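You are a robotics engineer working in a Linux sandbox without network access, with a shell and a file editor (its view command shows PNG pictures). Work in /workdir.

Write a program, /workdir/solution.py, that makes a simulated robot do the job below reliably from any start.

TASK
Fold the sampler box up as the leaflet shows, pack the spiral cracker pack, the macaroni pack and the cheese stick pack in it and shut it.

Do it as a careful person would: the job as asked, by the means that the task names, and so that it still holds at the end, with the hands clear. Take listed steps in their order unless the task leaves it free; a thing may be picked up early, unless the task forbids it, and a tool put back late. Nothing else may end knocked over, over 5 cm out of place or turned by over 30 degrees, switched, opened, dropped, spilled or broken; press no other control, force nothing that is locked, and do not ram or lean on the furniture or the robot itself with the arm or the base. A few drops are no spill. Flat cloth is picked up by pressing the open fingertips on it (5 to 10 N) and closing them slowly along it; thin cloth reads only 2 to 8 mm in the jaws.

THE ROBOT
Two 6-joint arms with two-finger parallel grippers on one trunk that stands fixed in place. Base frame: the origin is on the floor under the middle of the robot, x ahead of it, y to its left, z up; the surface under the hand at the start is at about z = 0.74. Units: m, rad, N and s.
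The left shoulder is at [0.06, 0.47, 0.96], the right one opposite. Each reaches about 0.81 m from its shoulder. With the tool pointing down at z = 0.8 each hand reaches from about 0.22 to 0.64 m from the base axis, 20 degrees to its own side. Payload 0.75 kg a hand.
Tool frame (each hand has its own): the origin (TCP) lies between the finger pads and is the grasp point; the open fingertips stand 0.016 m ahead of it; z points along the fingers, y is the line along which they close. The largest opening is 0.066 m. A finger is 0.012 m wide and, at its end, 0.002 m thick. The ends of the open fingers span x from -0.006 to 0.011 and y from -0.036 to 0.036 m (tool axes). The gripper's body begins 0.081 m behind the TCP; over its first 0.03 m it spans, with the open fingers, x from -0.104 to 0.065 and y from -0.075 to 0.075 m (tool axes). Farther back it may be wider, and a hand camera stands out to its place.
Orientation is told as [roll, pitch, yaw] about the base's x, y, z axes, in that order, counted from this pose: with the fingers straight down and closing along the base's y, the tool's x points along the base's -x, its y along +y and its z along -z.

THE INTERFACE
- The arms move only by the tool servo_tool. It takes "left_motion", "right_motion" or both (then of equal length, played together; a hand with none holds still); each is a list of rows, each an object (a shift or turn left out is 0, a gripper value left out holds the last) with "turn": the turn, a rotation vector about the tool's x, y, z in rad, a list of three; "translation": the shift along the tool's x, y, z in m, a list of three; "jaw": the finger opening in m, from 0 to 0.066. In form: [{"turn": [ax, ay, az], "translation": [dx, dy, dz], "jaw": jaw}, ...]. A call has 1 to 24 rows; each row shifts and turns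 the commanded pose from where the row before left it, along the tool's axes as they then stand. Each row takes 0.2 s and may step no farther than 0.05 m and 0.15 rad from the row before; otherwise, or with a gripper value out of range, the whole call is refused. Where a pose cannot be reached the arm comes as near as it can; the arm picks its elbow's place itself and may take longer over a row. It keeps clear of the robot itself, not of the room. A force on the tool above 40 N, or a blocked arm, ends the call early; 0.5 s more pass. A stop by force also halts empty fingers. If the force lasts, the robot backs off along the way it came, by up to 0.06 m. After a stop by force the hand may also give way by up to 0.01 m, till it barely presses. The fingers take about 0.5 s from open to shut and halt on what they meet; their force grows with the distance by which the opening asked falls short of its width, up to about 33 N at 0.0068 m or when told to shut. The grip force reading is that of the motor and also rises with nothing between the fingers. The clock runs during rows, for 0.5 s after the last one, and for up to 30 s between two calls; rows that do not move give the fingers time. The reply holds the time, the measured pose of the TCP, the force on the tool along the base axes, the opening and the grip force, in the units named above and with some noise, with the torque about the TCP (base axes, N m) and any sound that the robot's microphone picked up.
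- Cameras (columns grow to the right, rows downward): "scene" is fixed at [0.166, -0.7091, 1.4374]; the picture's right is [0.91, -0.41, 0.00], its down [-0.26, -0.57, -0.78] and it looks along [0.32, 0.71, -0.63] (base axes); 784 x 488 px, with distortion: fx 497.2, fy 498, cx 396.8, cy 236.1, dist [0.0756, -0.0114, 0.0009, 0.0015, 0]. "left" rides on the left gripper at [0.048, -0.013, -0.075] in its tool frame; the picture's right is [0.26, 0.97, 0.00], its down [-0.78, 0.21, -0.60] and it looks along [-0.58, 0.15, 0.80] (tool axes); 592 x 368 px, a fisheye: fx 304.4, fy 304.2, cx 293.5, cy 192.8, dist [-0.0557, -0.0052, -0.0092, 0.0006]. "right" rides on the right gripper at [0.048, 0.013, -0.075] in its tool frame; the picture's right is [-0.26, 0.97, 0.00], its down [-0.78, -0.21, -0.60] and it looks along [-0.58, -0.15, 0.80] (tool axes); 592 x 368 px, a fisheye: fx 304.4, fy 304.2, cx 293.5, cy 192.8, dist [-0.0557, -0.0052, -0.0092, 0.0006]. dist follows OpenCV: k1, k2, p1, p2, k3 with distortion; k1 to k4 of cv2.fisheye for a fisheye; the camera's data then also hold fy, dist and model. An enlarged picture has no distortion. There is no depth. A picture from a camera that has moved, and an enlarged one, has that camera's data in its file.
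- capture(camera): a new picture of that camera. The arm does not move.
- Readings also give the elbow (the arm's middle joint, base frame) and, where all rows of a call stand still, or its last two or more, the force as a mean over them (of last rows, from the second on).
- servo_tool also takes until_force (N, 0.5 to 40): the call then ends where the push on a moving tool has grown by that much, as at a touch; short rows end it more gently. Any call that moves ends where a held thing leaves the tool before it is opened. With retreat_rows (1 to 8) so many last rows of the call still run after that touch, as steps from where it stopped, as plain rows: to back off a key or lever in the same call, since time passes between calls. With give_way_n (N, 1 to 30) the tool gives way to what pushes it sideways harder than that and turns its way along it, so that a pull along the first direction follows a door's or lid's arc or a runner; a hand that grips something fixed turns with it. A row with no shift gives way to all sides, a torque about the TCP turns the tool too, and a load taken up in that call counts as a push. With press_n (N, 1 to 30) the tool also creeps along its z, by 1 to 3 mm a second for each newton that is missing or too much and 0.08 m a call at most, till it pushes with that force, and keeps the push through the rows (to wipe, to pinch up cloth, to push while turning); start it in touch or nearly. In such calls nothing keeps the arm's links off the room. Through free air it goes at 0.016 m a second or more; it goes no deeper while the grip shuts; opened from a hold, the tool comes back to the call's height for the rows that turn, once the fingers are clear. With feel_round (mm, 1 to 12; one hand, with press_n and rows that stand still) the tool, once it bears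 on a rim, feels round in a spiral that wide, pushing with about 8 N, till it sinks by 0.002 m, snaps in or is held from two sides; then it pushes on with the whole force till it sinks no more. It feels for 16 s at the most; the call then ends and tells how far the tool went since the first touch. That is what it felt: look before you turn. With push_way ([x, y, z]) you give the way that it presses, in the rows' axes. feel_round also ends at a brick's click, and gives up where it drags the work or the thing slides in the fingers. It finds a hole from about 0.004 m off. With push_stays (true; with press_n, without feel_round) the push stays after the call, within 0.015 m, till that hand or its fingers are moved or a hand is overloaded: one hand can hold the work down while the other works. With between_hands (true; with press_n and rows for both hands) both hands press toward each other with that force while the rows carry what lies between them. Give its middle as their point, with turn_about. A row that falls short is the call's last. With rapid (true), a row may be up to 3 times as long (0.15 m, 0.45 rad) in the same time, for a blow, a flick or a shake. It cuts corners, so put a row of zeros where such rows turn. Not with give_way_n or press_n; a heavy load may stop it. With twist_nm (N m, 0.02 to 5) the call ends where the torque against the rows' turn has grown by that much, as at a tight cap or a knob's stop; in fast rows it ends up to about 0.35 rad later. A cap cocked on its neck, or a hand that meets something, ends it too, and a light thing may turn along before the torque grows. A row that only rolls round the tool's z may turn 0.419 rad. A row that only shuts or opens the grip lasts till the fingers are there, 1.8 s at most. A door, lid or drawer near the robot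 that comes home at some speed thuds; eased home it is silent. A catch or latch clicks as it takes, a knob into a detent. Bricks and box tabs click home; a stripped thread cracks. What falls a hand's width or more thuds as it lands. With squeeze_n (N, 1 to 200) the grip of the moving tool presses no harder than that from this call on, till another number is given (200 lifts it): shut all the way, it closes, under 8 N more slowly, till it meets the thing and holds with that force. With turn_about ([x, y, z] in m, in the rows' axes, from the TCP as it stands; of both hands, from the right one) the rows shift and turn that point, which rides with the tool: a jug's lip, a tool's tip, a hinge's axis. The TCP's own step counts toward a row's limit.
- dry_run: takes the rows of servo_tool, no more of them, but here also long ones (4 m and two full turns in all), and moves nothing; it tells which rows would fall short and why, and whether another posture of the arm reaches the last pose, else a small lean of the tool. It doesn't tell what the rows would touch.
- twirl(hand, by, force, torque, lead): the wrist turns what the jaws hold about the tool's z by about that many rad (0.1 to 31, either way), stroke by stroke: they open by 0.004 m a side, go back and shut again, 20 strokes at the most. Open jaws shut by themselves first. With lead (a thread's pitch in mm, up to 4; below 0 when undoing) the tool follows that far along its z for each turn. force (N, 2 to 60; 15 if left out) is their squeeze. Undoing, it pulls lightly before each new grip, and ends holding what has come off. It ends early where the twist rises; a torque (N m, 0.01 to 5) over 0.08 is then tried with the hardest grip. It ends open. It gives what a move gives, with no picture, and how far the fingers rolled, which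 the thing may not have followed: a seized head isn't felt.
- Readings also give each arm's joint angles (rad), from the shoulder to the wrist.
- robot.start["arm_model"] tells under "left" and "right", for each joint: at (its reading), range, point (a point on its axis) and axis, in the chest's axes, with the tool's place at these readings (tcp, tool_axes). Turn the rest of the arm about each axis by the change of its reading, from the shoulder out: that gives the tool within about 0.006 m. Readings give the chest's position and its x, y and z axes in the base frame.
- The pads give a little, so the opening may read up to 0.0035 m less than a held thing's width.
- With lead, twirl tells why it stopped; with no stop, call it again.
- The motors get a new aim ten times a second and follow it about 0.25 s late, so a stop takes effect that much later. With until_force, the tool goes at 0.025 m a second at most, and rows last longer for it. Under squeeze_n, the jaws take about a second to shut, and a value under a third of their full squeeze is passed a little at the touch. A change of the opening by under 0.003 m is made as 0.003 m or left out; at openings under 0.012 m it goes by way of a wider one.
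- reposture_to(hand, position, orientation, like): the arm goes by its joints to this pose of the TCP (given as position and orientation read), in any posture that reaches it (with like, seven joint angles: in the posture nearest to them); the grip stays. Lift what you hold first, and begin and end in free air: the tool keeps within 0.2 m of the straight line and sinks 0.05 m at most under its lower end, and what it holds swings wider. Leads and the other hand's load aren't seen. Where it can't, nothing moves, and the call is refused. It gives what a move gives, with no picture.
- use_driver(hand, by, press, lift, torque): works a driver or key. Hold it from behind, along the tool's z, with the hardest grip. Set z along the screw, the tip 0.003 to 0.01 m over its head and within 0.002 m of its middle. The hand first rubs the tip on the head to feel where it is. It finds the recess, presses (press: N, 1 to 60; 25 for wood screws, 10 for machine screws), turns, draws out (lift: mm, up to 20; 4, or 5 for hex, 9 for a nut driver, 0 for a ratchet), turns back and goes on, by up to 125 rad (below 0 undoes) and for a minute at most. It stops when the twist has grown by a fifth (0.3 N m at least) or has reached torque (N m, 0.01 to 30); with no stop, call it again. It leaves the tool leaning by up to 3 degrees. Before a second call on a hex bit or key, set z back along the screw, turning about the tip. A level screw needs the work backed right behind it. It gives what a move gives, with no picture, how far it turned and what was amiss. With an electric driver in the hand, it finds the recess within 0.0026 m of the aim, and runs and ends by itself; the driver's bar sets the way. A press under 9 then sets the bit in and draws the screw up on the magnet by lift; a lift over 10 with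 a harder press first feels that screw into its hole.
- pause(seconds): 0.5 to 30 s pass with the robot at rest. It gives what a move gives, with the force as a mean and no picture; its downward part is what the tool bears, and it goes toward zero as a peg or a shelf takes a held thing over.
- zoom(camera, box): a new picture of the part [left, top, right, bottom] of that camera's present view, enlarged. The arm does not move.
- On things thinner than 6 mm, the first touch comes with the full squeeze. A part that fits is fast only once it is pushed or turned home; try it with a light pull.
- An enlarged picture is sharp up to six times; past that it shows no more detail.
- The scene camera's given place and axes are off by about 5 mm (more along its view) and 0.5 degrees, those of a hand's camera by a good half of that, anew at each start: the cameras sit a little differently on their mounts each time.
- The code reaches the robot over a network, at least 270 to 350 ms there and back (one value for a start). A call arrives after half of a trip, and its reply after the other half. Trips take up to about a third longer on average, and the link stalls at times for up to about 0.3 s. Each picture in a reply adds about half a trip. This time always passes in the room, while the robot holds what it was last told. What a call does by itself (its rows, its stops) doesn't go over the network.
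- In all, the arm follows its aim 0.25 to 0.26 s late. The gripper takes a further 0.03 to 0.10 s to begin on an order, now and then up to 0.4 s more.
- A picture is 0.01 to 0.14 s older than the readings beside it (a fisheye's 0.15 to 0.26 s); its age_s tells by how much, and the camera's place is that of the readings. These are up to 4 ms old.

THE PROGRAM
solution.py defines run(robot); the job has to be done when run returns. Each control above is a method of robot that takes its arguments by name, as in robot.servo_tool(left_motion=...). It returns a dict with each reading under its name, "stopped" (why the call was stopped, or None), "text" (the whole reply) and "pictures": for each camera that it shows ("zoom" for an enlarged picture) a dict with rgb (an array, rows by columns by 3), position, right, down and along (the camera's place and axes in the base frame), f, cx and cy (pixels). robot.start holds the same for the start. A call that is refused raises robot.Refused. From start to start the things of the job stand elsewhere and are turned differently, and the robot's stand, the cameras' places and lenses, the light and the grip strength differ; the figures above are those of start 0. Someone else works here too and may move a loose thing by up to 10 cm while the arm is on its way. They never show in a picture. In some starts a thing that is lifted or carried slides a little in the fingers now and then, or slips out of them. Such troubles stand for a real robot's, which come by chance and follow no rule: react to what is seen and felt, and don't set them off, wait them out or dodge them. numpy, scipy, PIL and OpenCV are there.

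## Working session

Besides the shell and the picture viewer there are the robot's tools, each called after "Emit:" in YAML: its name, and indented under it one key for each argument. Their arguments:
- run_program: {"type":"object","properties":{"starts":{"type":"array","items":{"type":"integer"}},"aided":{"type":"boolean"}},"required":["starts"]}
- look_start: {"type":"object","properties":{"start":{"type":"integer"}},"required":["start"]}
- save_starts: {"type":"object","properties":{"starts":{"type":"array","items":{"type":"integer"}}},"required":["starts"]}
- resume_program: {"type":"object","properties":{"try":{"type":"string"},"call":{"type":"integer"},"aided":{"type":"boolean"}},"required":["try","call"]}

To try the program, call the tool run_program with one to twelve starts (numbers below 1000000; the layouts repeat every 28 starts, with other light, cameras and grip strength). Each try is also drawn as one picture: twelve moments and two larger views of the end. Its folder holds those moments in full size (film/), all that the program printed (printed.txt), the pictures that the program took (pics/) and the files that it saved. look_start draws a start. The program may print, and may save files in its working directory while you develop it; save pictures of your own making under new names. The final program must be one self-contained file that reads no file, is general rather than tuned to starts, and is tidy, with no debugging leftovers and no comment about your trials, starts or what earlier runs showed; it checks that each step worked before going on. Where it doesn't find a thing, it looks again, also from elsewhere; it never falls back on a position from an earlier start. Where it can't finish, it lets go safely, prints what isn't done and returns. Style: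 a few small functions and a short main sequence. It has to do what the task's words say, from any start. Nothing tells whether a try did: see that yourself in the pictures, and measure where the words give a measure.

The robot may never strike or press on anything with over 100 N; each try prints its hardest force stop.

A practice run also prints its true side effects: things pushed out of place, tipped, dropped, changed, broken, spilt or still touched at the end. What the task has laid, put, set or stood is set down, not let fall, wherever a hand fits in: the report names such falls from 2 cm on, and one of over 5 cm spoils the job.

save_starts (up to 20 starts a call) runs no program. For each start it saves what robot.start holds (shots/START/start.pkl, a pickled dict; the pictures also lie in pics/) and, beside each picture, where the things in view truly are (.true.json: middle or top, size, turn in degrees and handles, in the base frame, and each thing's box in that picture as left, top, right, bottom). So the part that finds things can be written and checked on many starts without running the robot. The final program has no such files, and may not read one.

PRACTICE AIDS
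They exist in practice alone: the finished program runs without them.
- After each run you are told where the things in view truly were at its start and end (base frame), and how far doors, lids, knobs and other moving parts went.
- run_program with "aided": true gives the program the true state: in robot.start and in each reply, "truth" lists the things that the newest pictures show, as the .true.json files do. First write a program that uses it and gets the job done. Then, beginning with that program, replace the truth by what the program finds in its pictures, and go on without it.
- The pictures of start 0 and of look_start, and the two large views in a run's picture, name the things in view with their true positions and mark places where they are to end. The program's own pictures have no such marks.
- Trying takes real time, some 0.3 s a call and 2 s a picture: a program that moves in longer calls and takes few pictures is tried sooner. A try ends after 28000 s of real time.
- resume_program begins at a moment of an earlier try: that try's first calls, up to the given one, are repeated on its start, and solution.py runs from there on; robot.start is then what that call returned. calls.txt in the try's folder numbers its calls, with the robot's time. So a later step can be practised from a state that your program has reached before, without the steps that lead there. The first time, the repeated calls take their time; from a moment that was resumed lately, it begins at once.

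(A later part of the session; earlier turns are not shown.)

View /workdir/runs/003_start0/pics/001_zoom.png

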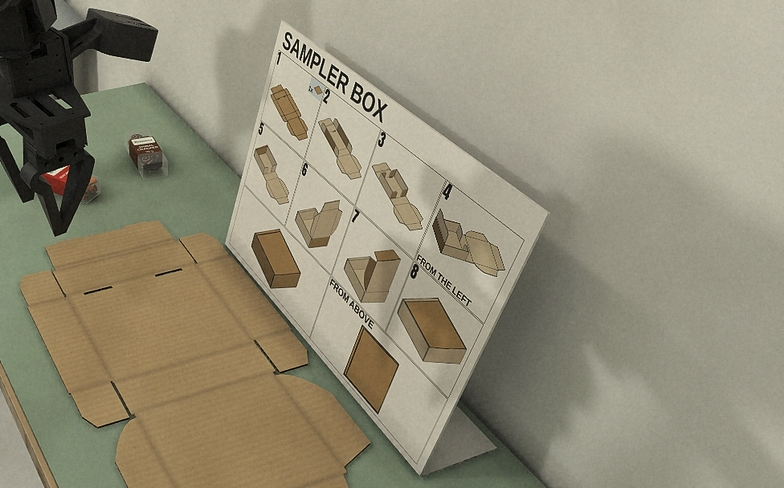

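View /workdir/runs/003_start0/pics/004_zoom.png

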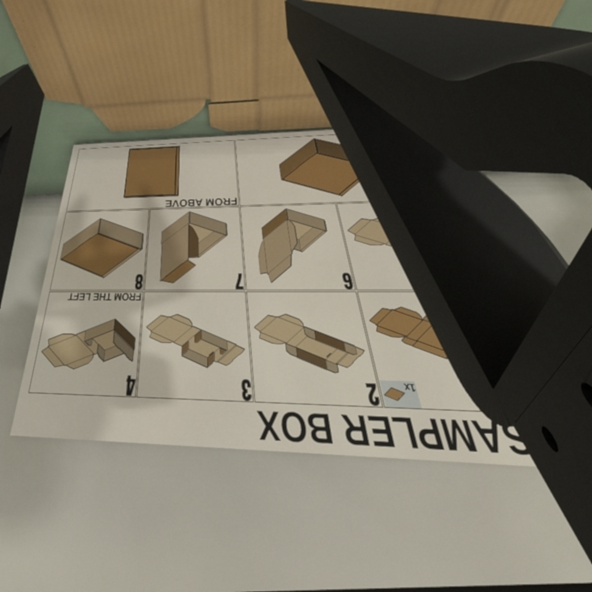

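View /workdir/runs/003_start0/pics/005_zoom.png

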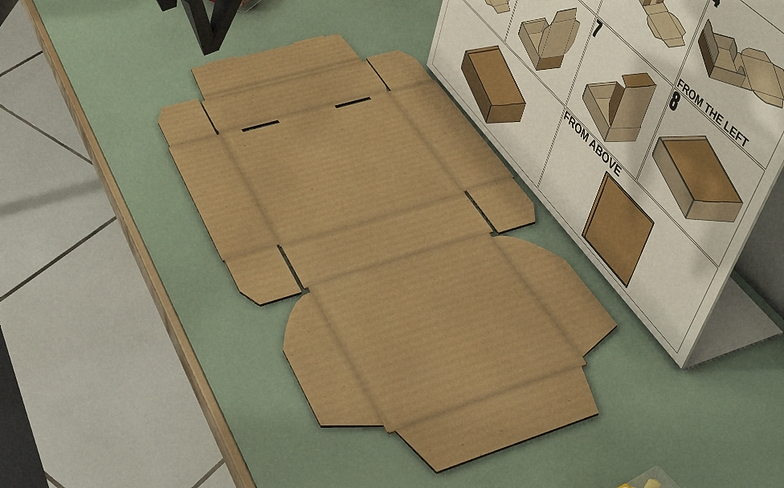

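View /workdir/runs/003_start0/film.png

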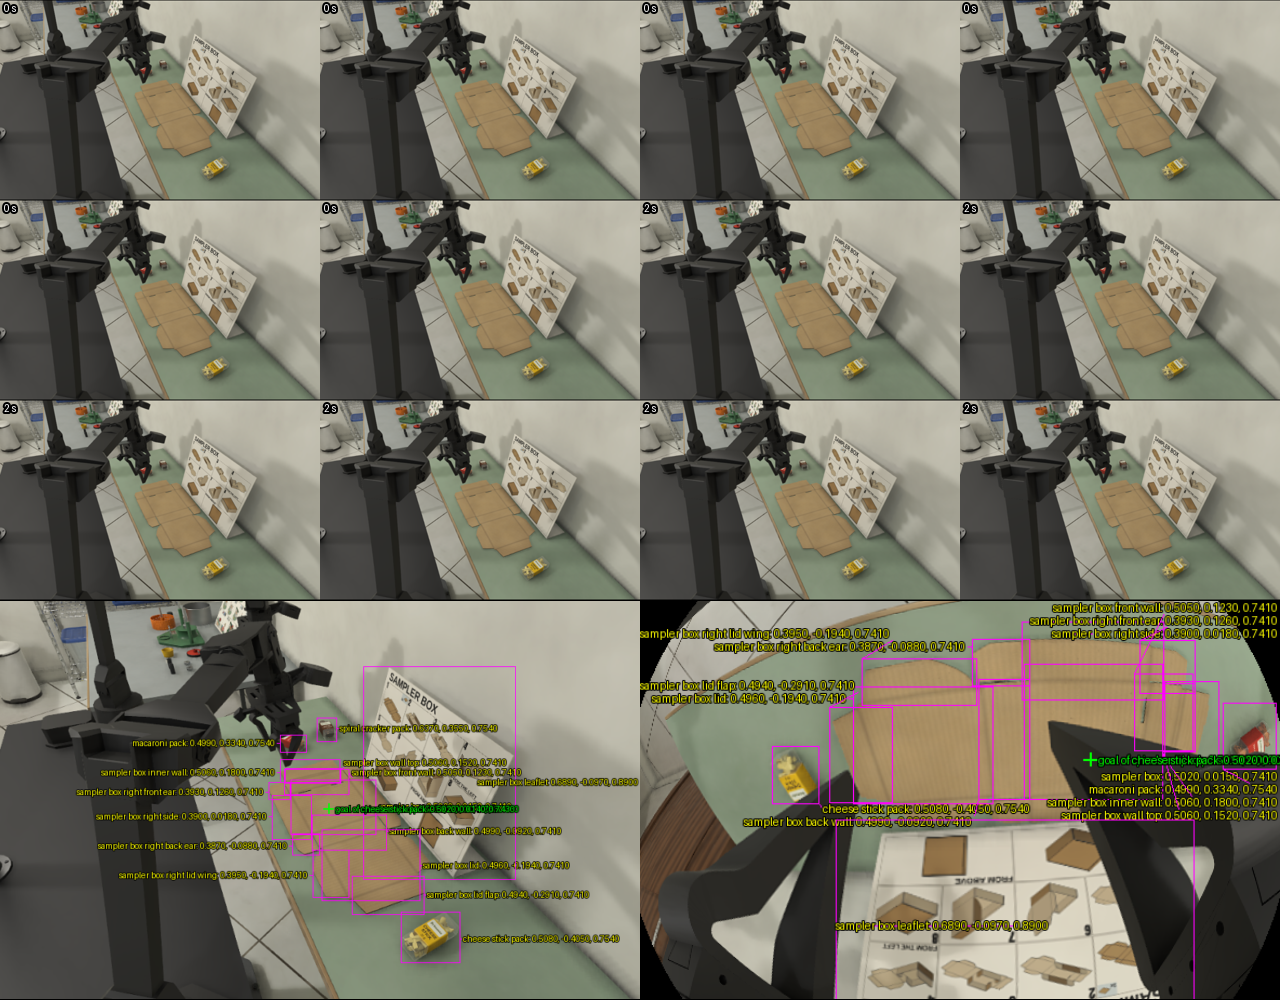

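```bash
cd /workdir; python3 - <<'E'
from PIL import Image, ImageDraw
for k in range(0,28,7):
  pass
for name,rng in [('a',range(0,9)),('b',range(9,18)),('c',range(18,28))]:
    W=Image.new('RGB',(620*3,386*4 if name=='c' else 386*3))
    for i,s in enumerate(rng):
        im=Image.open(f'shots/{s}/pics/000_scene.png').resize((620,386))
        ImageDraw.Draw(im).text((5,5),str(s),fill=(255,0,0))
        W.paste(im,((i%3)*620,(i//3)*386))
    W.save(f'pics/all_{name}.png')
E
```

```text
(no output)
```

View /workdir/pics/all_a.png

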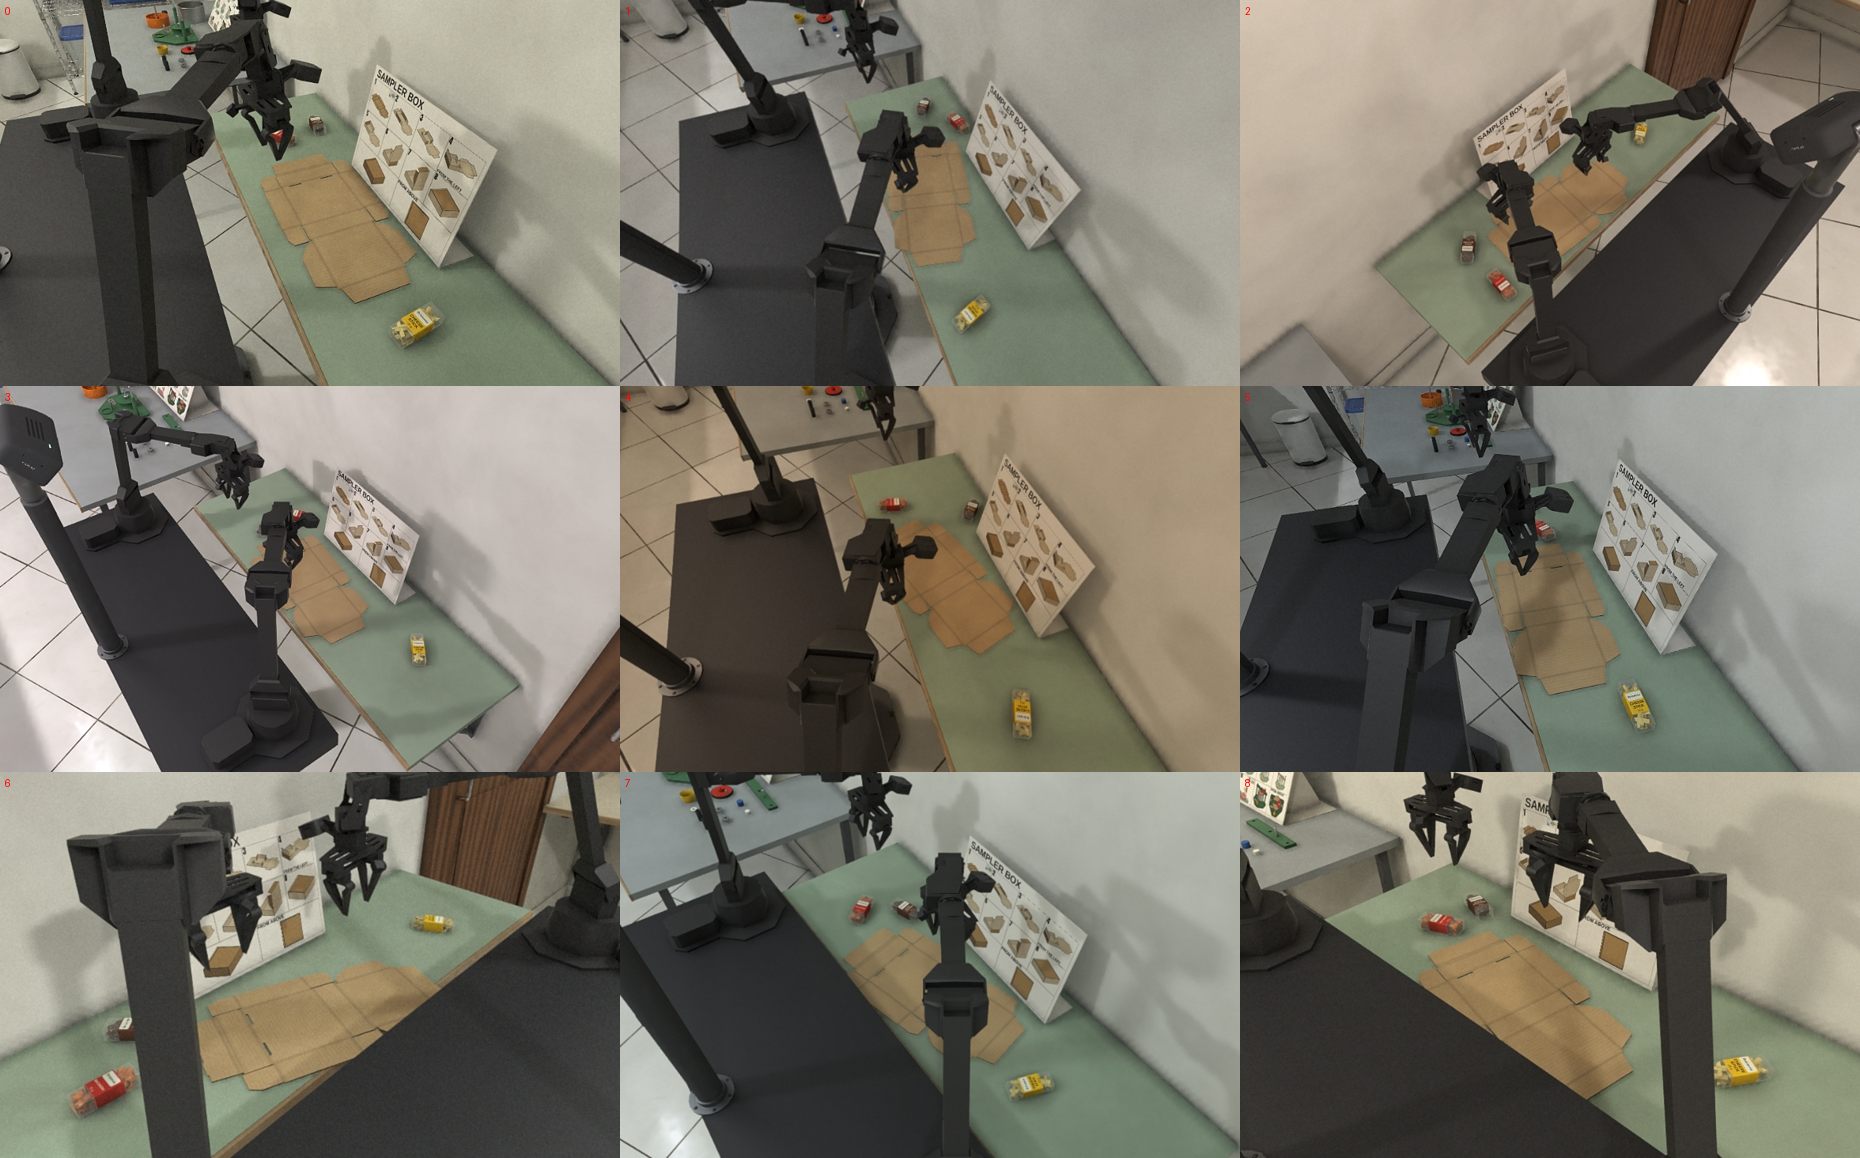

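View /workdir/pics/all_b.png

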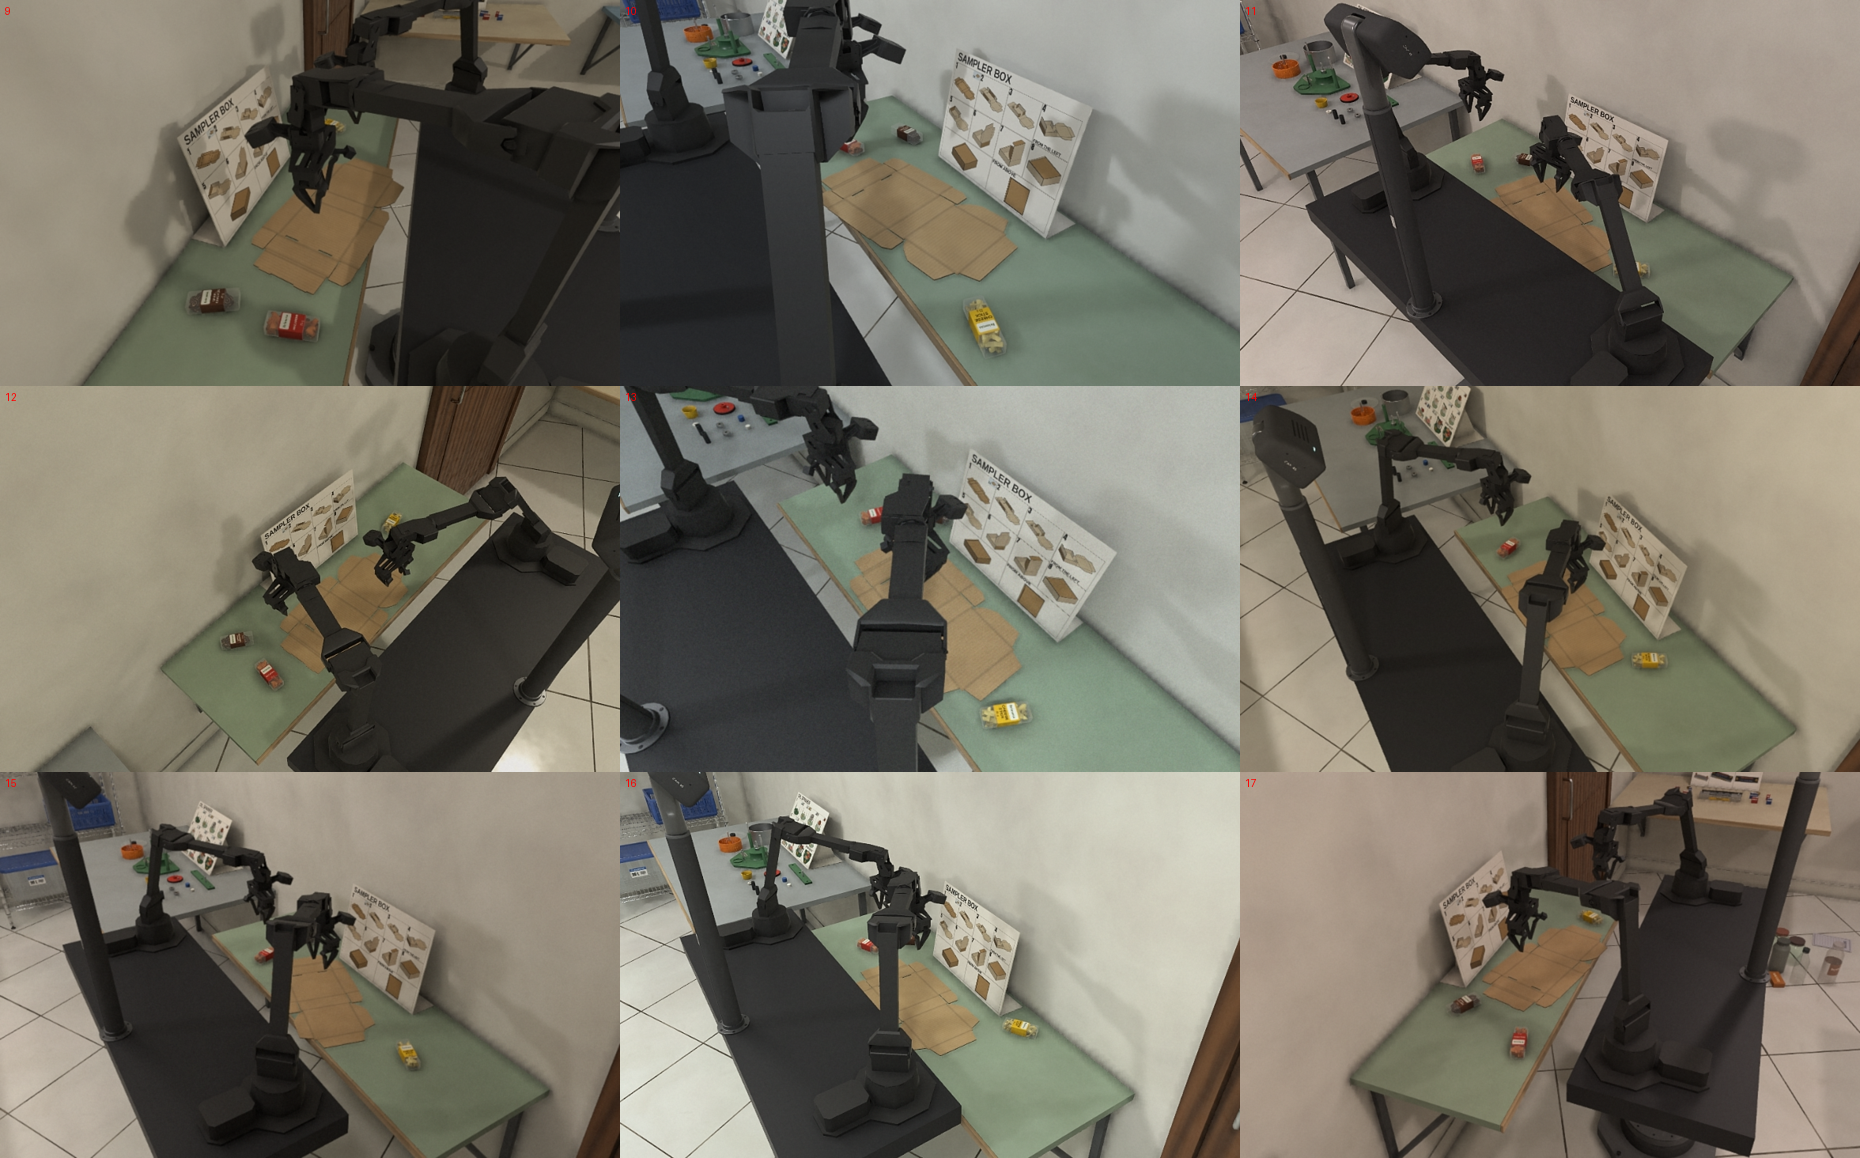

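View /workdir/pics/all_c.png

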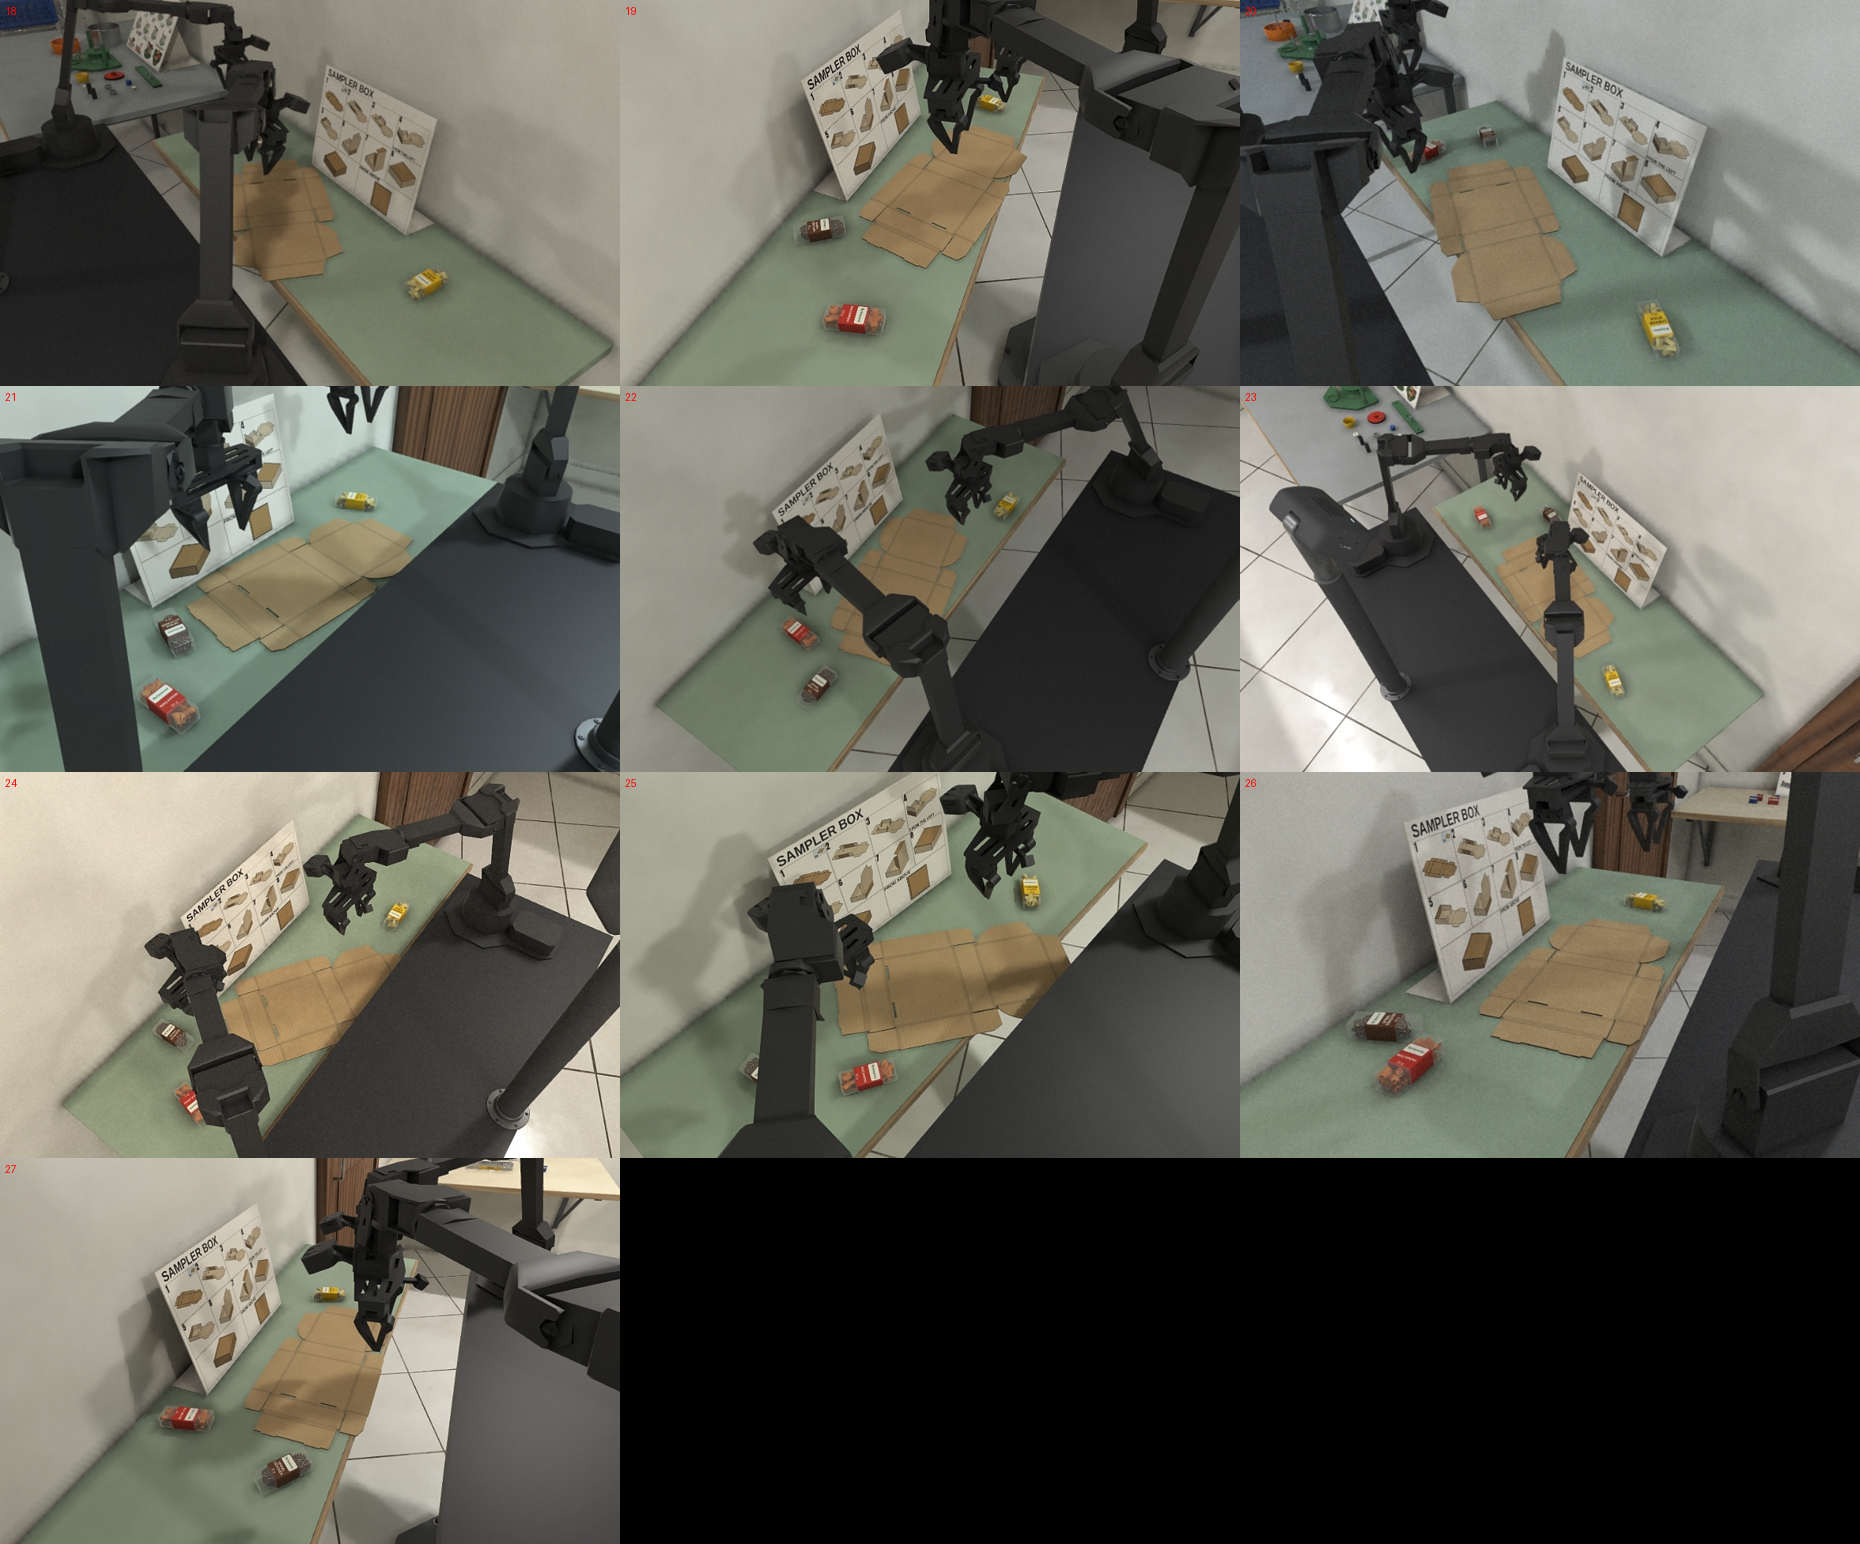

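```bash
cd /workdir; python3 - <<'E'
import pickle
d=pickle.load(open('shots/8/start.pkl','rb'))
E
cat > solution.py <<'E'
import numpy as np
def run(robot):
    for b in ([225,35,300,110],[265,20,340,95],[235,95,310,170],[275,80,350,155],[305,5,380,80],[315,60,390,135]):
        pass
    for b in ([250,60,340,150],[300,30,390,120],[255,120,345,210],[310,90,400,180]):
        r=robot.zoom(camera='scene', box=b)
E
python3 -c "
from PIL import Image
a=Image.open('/workdir/runs/003_start0/pics/002_zoom.png');b=Image.open('/workdir/runs/003_start0/pics/003_zoom.png')
print(a.size,b.size)
W=Image.new('RGB',(a.size[0]+b.size[0],a.size[1]));W.paste(a,(0,0));W.paste(b,(a.size[0],0));W.save('/workdir/pics/t.png')"
```

```text
(784, 488) (784, 488)
```

View /workdir/pics/t.png

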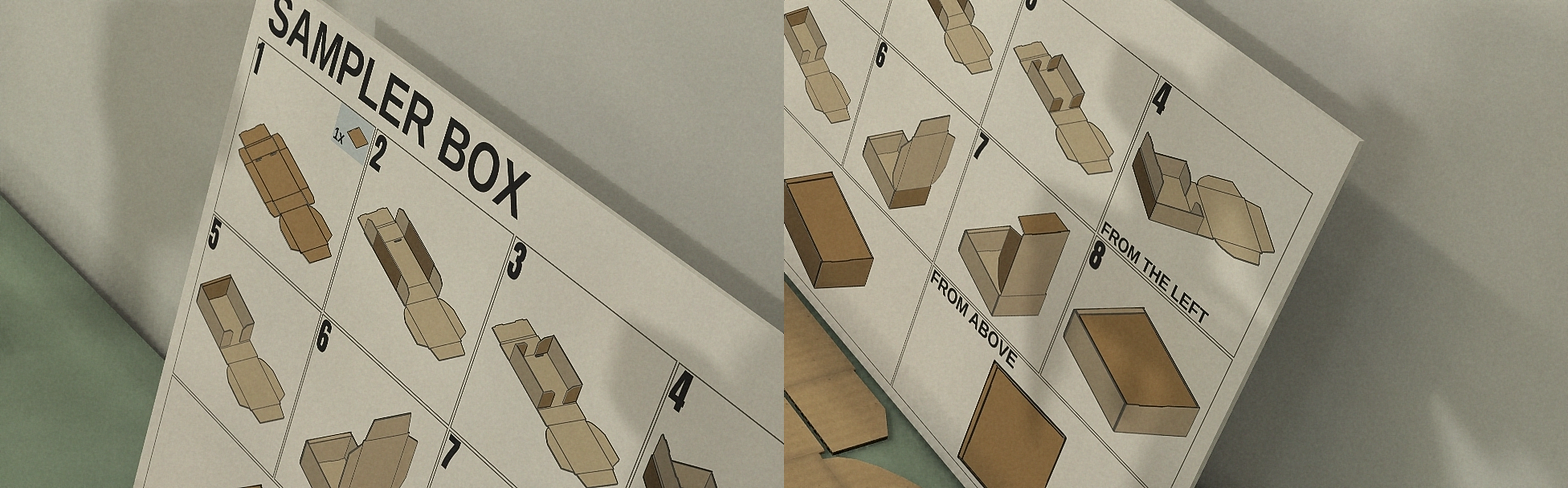

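```bash
mkdir -p /workdir/dev; cd /workdir
cat > dev/lib0.py <<'E'
import numpy as np, pickle
from scipy.spatial.transform import Rotation as Rot
np.set_printoptions(precision=4, suppress=True, linewidth=200)
DOWN=np.diag([-1.,1,-1])
def rpy2R(o): return Rot.from_euler('xyz',o).as_matrix()@DOWN
def R2rpy(R): return Rot.from_matrix(R@DOWN.T).as_euler('xyz')
def pose(r,h): return np.array(r[h+'_position']), rpy2R(r[h+'_orientation'])
def rows_to(p0,R0,p1,R1,jaw=None,step=0.03,rstep=0.12,n=None):
    rv=Rot.from_matrix(R0.T@R1).as_rotvec()
    if n is None: n=int(max(1,np.ceil(np.linalg.norm(p1-p0)/step),np.ceil(np.linalg.norm(rv)/rstep)))
    rows=[];R=R0
    for i in range(n):
        row={'translation':(R.T@(p1-p0)/n).tolist(),'turn':(rv/n).tolist()}
        if jaw is not None: row['jaw']=jaw
        rows.append(row);R=R@Rot.from_rotvec(rv/n).as_matrix()
    return rows
E
cat dev/lib0.py > solution.py; cat >> solution.py <<'E'
def show(r,h): print(round(r['time_s'],2),h,np.array(r[h+'_position']),np.array(r[h+'_orientation']),r[h+'_ft_force'],r[h+'_gripper_width'],r['stopped'],list(r['pictures'].keys()) if r.get('pictures') else None)
def run(robot):
    r=robot.start
    print([k for k in r]); print(type(r['truth']), r['truth'] if not isinstance(r['truth'],list) else [t['name'] for t in r['truth']])
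    show(r,'left')
    for i in range(3):
        r=robot.servo_tool(left_motion=[{}]*2); show(r,'left')
    print(r['text'])
    for d in [0.002,0.002,0.002,0.002,-0.002,-0.002,-0.002,-0.002,-0.002,0.05,-0.05,0.05]:
        r=robot.servo_tool(left_motion=[{'translation':[0,0,d]}]); print(d,end=' ');show(r,'left')
    for d in [0.002,0.002,0.002,0.002,-0.002,-0.002,-0.002,-0.002,-0.002,0.05,-0.05]:
        r=robot.servo_tool(left_motion=[{'translation':[0,d,0]}]); print(d,end=' ');show(r,'left')
    for d in [0.002,0.002,0.002,0.002,-0.002,-0.002,-0.002,-0.002,-0.002,0.05,-0.05]:
        r=robot.servo_tool(left_motion=[{'translation':[d,0,0]}]); print(d,end=' ');show(r,'left')
    r=robot.pause(seconds=2);show(r,'left')
    print(robot.dry_run(left_motion=[{'translation':[0,0,0.2]},{'translation':[-0.5,0,0]}]))
E
```

```text
(no output)
```

Emit:
run_program:
  starts: [0]
  aided: true

```text
start 0: the program ran to its end; ended at 42 s after 39 calls; force stops 0; side effects: none; picture: runs/004_start0/film.png
truly, at the start (base frame, m): sampler box middle [0.502, 0.015, 0.741], turned 178.0 degrees; spiral cracker pack middle [0.637, 0.355, 0.754], turned -7.0 degrees; sampler box inside top [0.502, 0.014, 0.743], turned 178.0 degrees; macaroni pack middle [0.499, 0.334, 0.754], turned 33.0 degrees; cheese stick pack middle [0.508, -0.405, 0.754], turned -83.0 degrees; sampler box right back ear middle [0.387, -0.088, 0.741], turned to 0.0 degrees (shut 90.0, open 0.0); sampler box right lid wing middle [0.395, -0.194, 0.741], turned to 0.0 degrees (shut 90.0, open 0.0); sampler box right side middle [0.39, 0.018, 0.741], turned to 0.0 degrees (shut 90.0, open 0.0); sampler box inner wall middle [0.506, 0.18, 0.741], turned to -0.0 degrees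 (shut 90.0, open 0.0); sampler box right front ear middle [0.393, 0.126, 0.741], turned to -0.0 degrees (shut 90.0, open 0.0); sampler box wall top middle [0.506, 0.152, 0.741], turned to -0.0 degrees (shut 90.0, open 0.0); sampler box back wall middle [0.499, -0.092, 0.741], turned to -0.0 degrees (shut 90.0, open 0.0); sampler box front wall middle [0.505, 0.123, 0.741], turned to -0.0 degrees (shut 90.0, open 0.0); sampler box lid middle [0.496, -0.194, 0.741], turned to 0.0 degrees (shut 90.0, open 0.0); sampler box lid flap middle [0.494, -0.291, 0.741], turned to 0.0 degrees (shut 90.0, open 0.0); sampler box leaflet middle [0.689, -0.097, 0.89], turned -91.0 degrees
truly, at the end (base frame, m): sampler box middle [0.502, 0.015, 0.741], turned 178.0 degrees; spiral cracker pack middle [0.637, 0.355, 0.754], turned -7.0 degrees; sampler box inside top [0.502, 0.014, 0.743], turned 178.0 degrees; macaroni pack middle [0.499, 0.334, 0.754], turned 33.0 degrees; cheese stick pack middle [0.508, -0.405, 0.754], turned -83.0 degrees; sampler box inner wall middle [0.506, 0.18, 0.741], turned to -0.0 degrees (shut 90.0, open 0.0); sampler box right front ear middle [0.393, 0.126, 0.741], turned to -0.0 degrees (shut 90.0, open 0.0); sampler box wall top middle [0.506, 0.152, 0.741], turned to -0.0 degrees (shut 90.0, open 0.0); sampler box right back ear middle [0.387, -0.088, 0.741], turned to 0.0 degrees (shut 90.0, open 0.0); sampler box front wall middle [0.505, 0.123, 0.741], turned to -0.0 degrees (shut 90.0, open 0.0); sampler box right lid wing middle [0.395, -0.194, 0.741], turned to 0.0 degrees (shut 90.0, open 0.0); sampler box right side middle [0.39, 0.018, 0.741], turned to 0.0 degrees (shut 90.0, open 0.0); sampler box back wall middle [0.499, -0.092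, 0.741], turned to -0.0 degrees (shut 90.0, open 0.0); sampler box lid middle [0.496, -0.194, 0.741], turned to 0.0 degrees (shut 90.0, open 0.0); sampler box left front ear middle [0.617, 0.12, 0.741], turned to -0.0 degrees (shut 90.0, open 0.0); sampler box lid flap middle [0.494, -0.291, 0.741], turned to 0.0 degrees (shut 90.0, open 0.0)
truly, parts that move: sampler box right back ear turns from 90 (shut) to 0 (open) degrees: 0 at the start, 0 to 0 on the way, 0 at the end; sampler box right lid wing turns from 90 (shut) to 0 (open) degrees: 0 at the start, 0 to 0 on the way, 0 at the end; sampler box right side turns from 90 (shut) to 0 (open) degrees: 0 at the start, 0 to 0 on the way, 0 at the end; sampler box inner wall turns from 90 (shut) to 0 (open) degrees: -0 at the start, -0 to -0 on the way, -0 at the end; sampler box right front ear turns from 90 (shut) to 0 (open) degrees: -0 at the start, -0 to -0 on the way, -0 at the end; sampler box wall top turns from 90 (shut) to 0 (open) degrees: -0 at the start, -0 to -0 on the way, -0 at the end; sampler box back wall turns from 90 (shut) to 0 (open) degrees: -0 at the start, -0 to -0 on the way, -0 at the end; sampler box front wall turns from 90 (shut) to 0 (open) degrees: -0 at the start, -0 to -0 on the way, -0 at the end
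: [0.038, 0.105, 0.028], 'yaw': 33.0, 'tilt': 0, 'foot_top_z': [0.74, 0.768]}, {'name': 'cheese stick pack', 'centre': [0.508, -0.405, 0.754], 'size': [0.038, 0.105, 0.028], 'yaw': -83.0, 'tilt': 0, 'foot_top_z': [0.74, 0.768]}, {'name': 'sampler box inner wall', 'centre': [0.506, 0.18, 0.741], 'handles': [[0.507, 0.197, 0.741]], 'moves': 'turns', 'axis': [1.0, -0.03, 0.0], 'pivot': [0.506, 0.155, 0.741], 'now': -0.0, 'shut_open': [90.0, 0.0]}, {'name': 'sampler box right front ear', 'centre': [0.393, 0.126, 0.741], 'handles': [[0.398, 0.148, 0.741]], 'moves': 'turns', 'axis': [1.0, -0.03, 0.0], 'pivot': [0.391, 0.097, 0.741], 'now': -0.0, 'shut_open': [90.0, 0.0]}, {'name': 'sampler box wall top', 'centre': [0.506, 0.152, 0.741], 'moves': 'turns', 'axis': [1.0, -0.03, 0.0], 'pivot': [0.505, 0.148, 0.741], 'now': -0.0, 'shut_open': [90.0, 0.0]}, {'name': 'sampler box right back ear', 'centre': [0.387, -0.088, 0.741], 'handles': [[0.391, -0.11, 0.741]], 'moves': 'turns', 'axis': [-1.0, 0.03, 0.0], 'pivot': [0.387, -0.06, 0.741], 'now': 0.0, 'shut_open': [90.0, 0.0]}, {'name': 'sampler box front wall', 'centre': [0.505, 0.123, 0.741], 'moves': 'turns', 'axis': [1.0, -0.03, 0.0], 'pivot': [0.504, 0.097, 0.741], 'now': -0.0, 'shut_open': [90.0, 0.0]}, {'name': 'sampler box right lid wing', 'centre': [0.395, -0.194, 0.741], 'handles': [[0.379, -0.206, 0.741]], 'moves': 'turns', 'axis': [0.03, 1.0, 0.0], 'pivot': [0.414, -0.192, 0.741], 'now': 0.0, 'shut_open': [90.0, 0.0]}, {'name': 'sampler box right side', 'centre': [0.39, 0.018, 0.741], 'moves': 'turns', 'axis': [0.03, 1.0, 0.0], 'pivot': [0.415, 0.018, 0.741], 'now': 0.0, 'shut_open': [90.0, 0.0]}, {'name': 'sampler box back wall', 'centre': [0.499, -0.092, 0.741], 'moves': 'turns', 'axis': [-1.0, 0.03, 0.0], 'pivot': [0.5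, -0.066, 0.741], 'now': -0.0, 'shut_open': [90.0, 0.0]}, {'name': 'sampler box lid', 'centre': [0.496, -0.194, 0.741], 'moves': 'turns', 'axis': [-1.0, 0.03, 0.0], 'pivot': [0.498, -0.117, 0.741], 'now': 0.0, 'shut_open': [90.0, 0.0]}, {'name': 'sampler box left front ear', 'centre': [0.617, 0.12, 0.741], 'handles': [[0.607, 0.143, 0.741]], 'moves': 'turns', 'axis': [1.0, -0.03, 0.0], 'pivot': [0.617, 0.091, 0.741], 'now': -0.0, 'shut_open': [90.0, 0.0]}, {'name': 'sampler box lid flap', 'centre': [0.494, -0.291, 0.741], 'handles': [[0.493, -0.305, 0.741]], 'moves': 'turns', 'axis': [-1.0, 0.03, 0.0], 'pivot': [0.494, -0.27, 0.741], 'now': 0.0, 'shut_open': [90.0, 0.0]}], 'pictures': {}}
```

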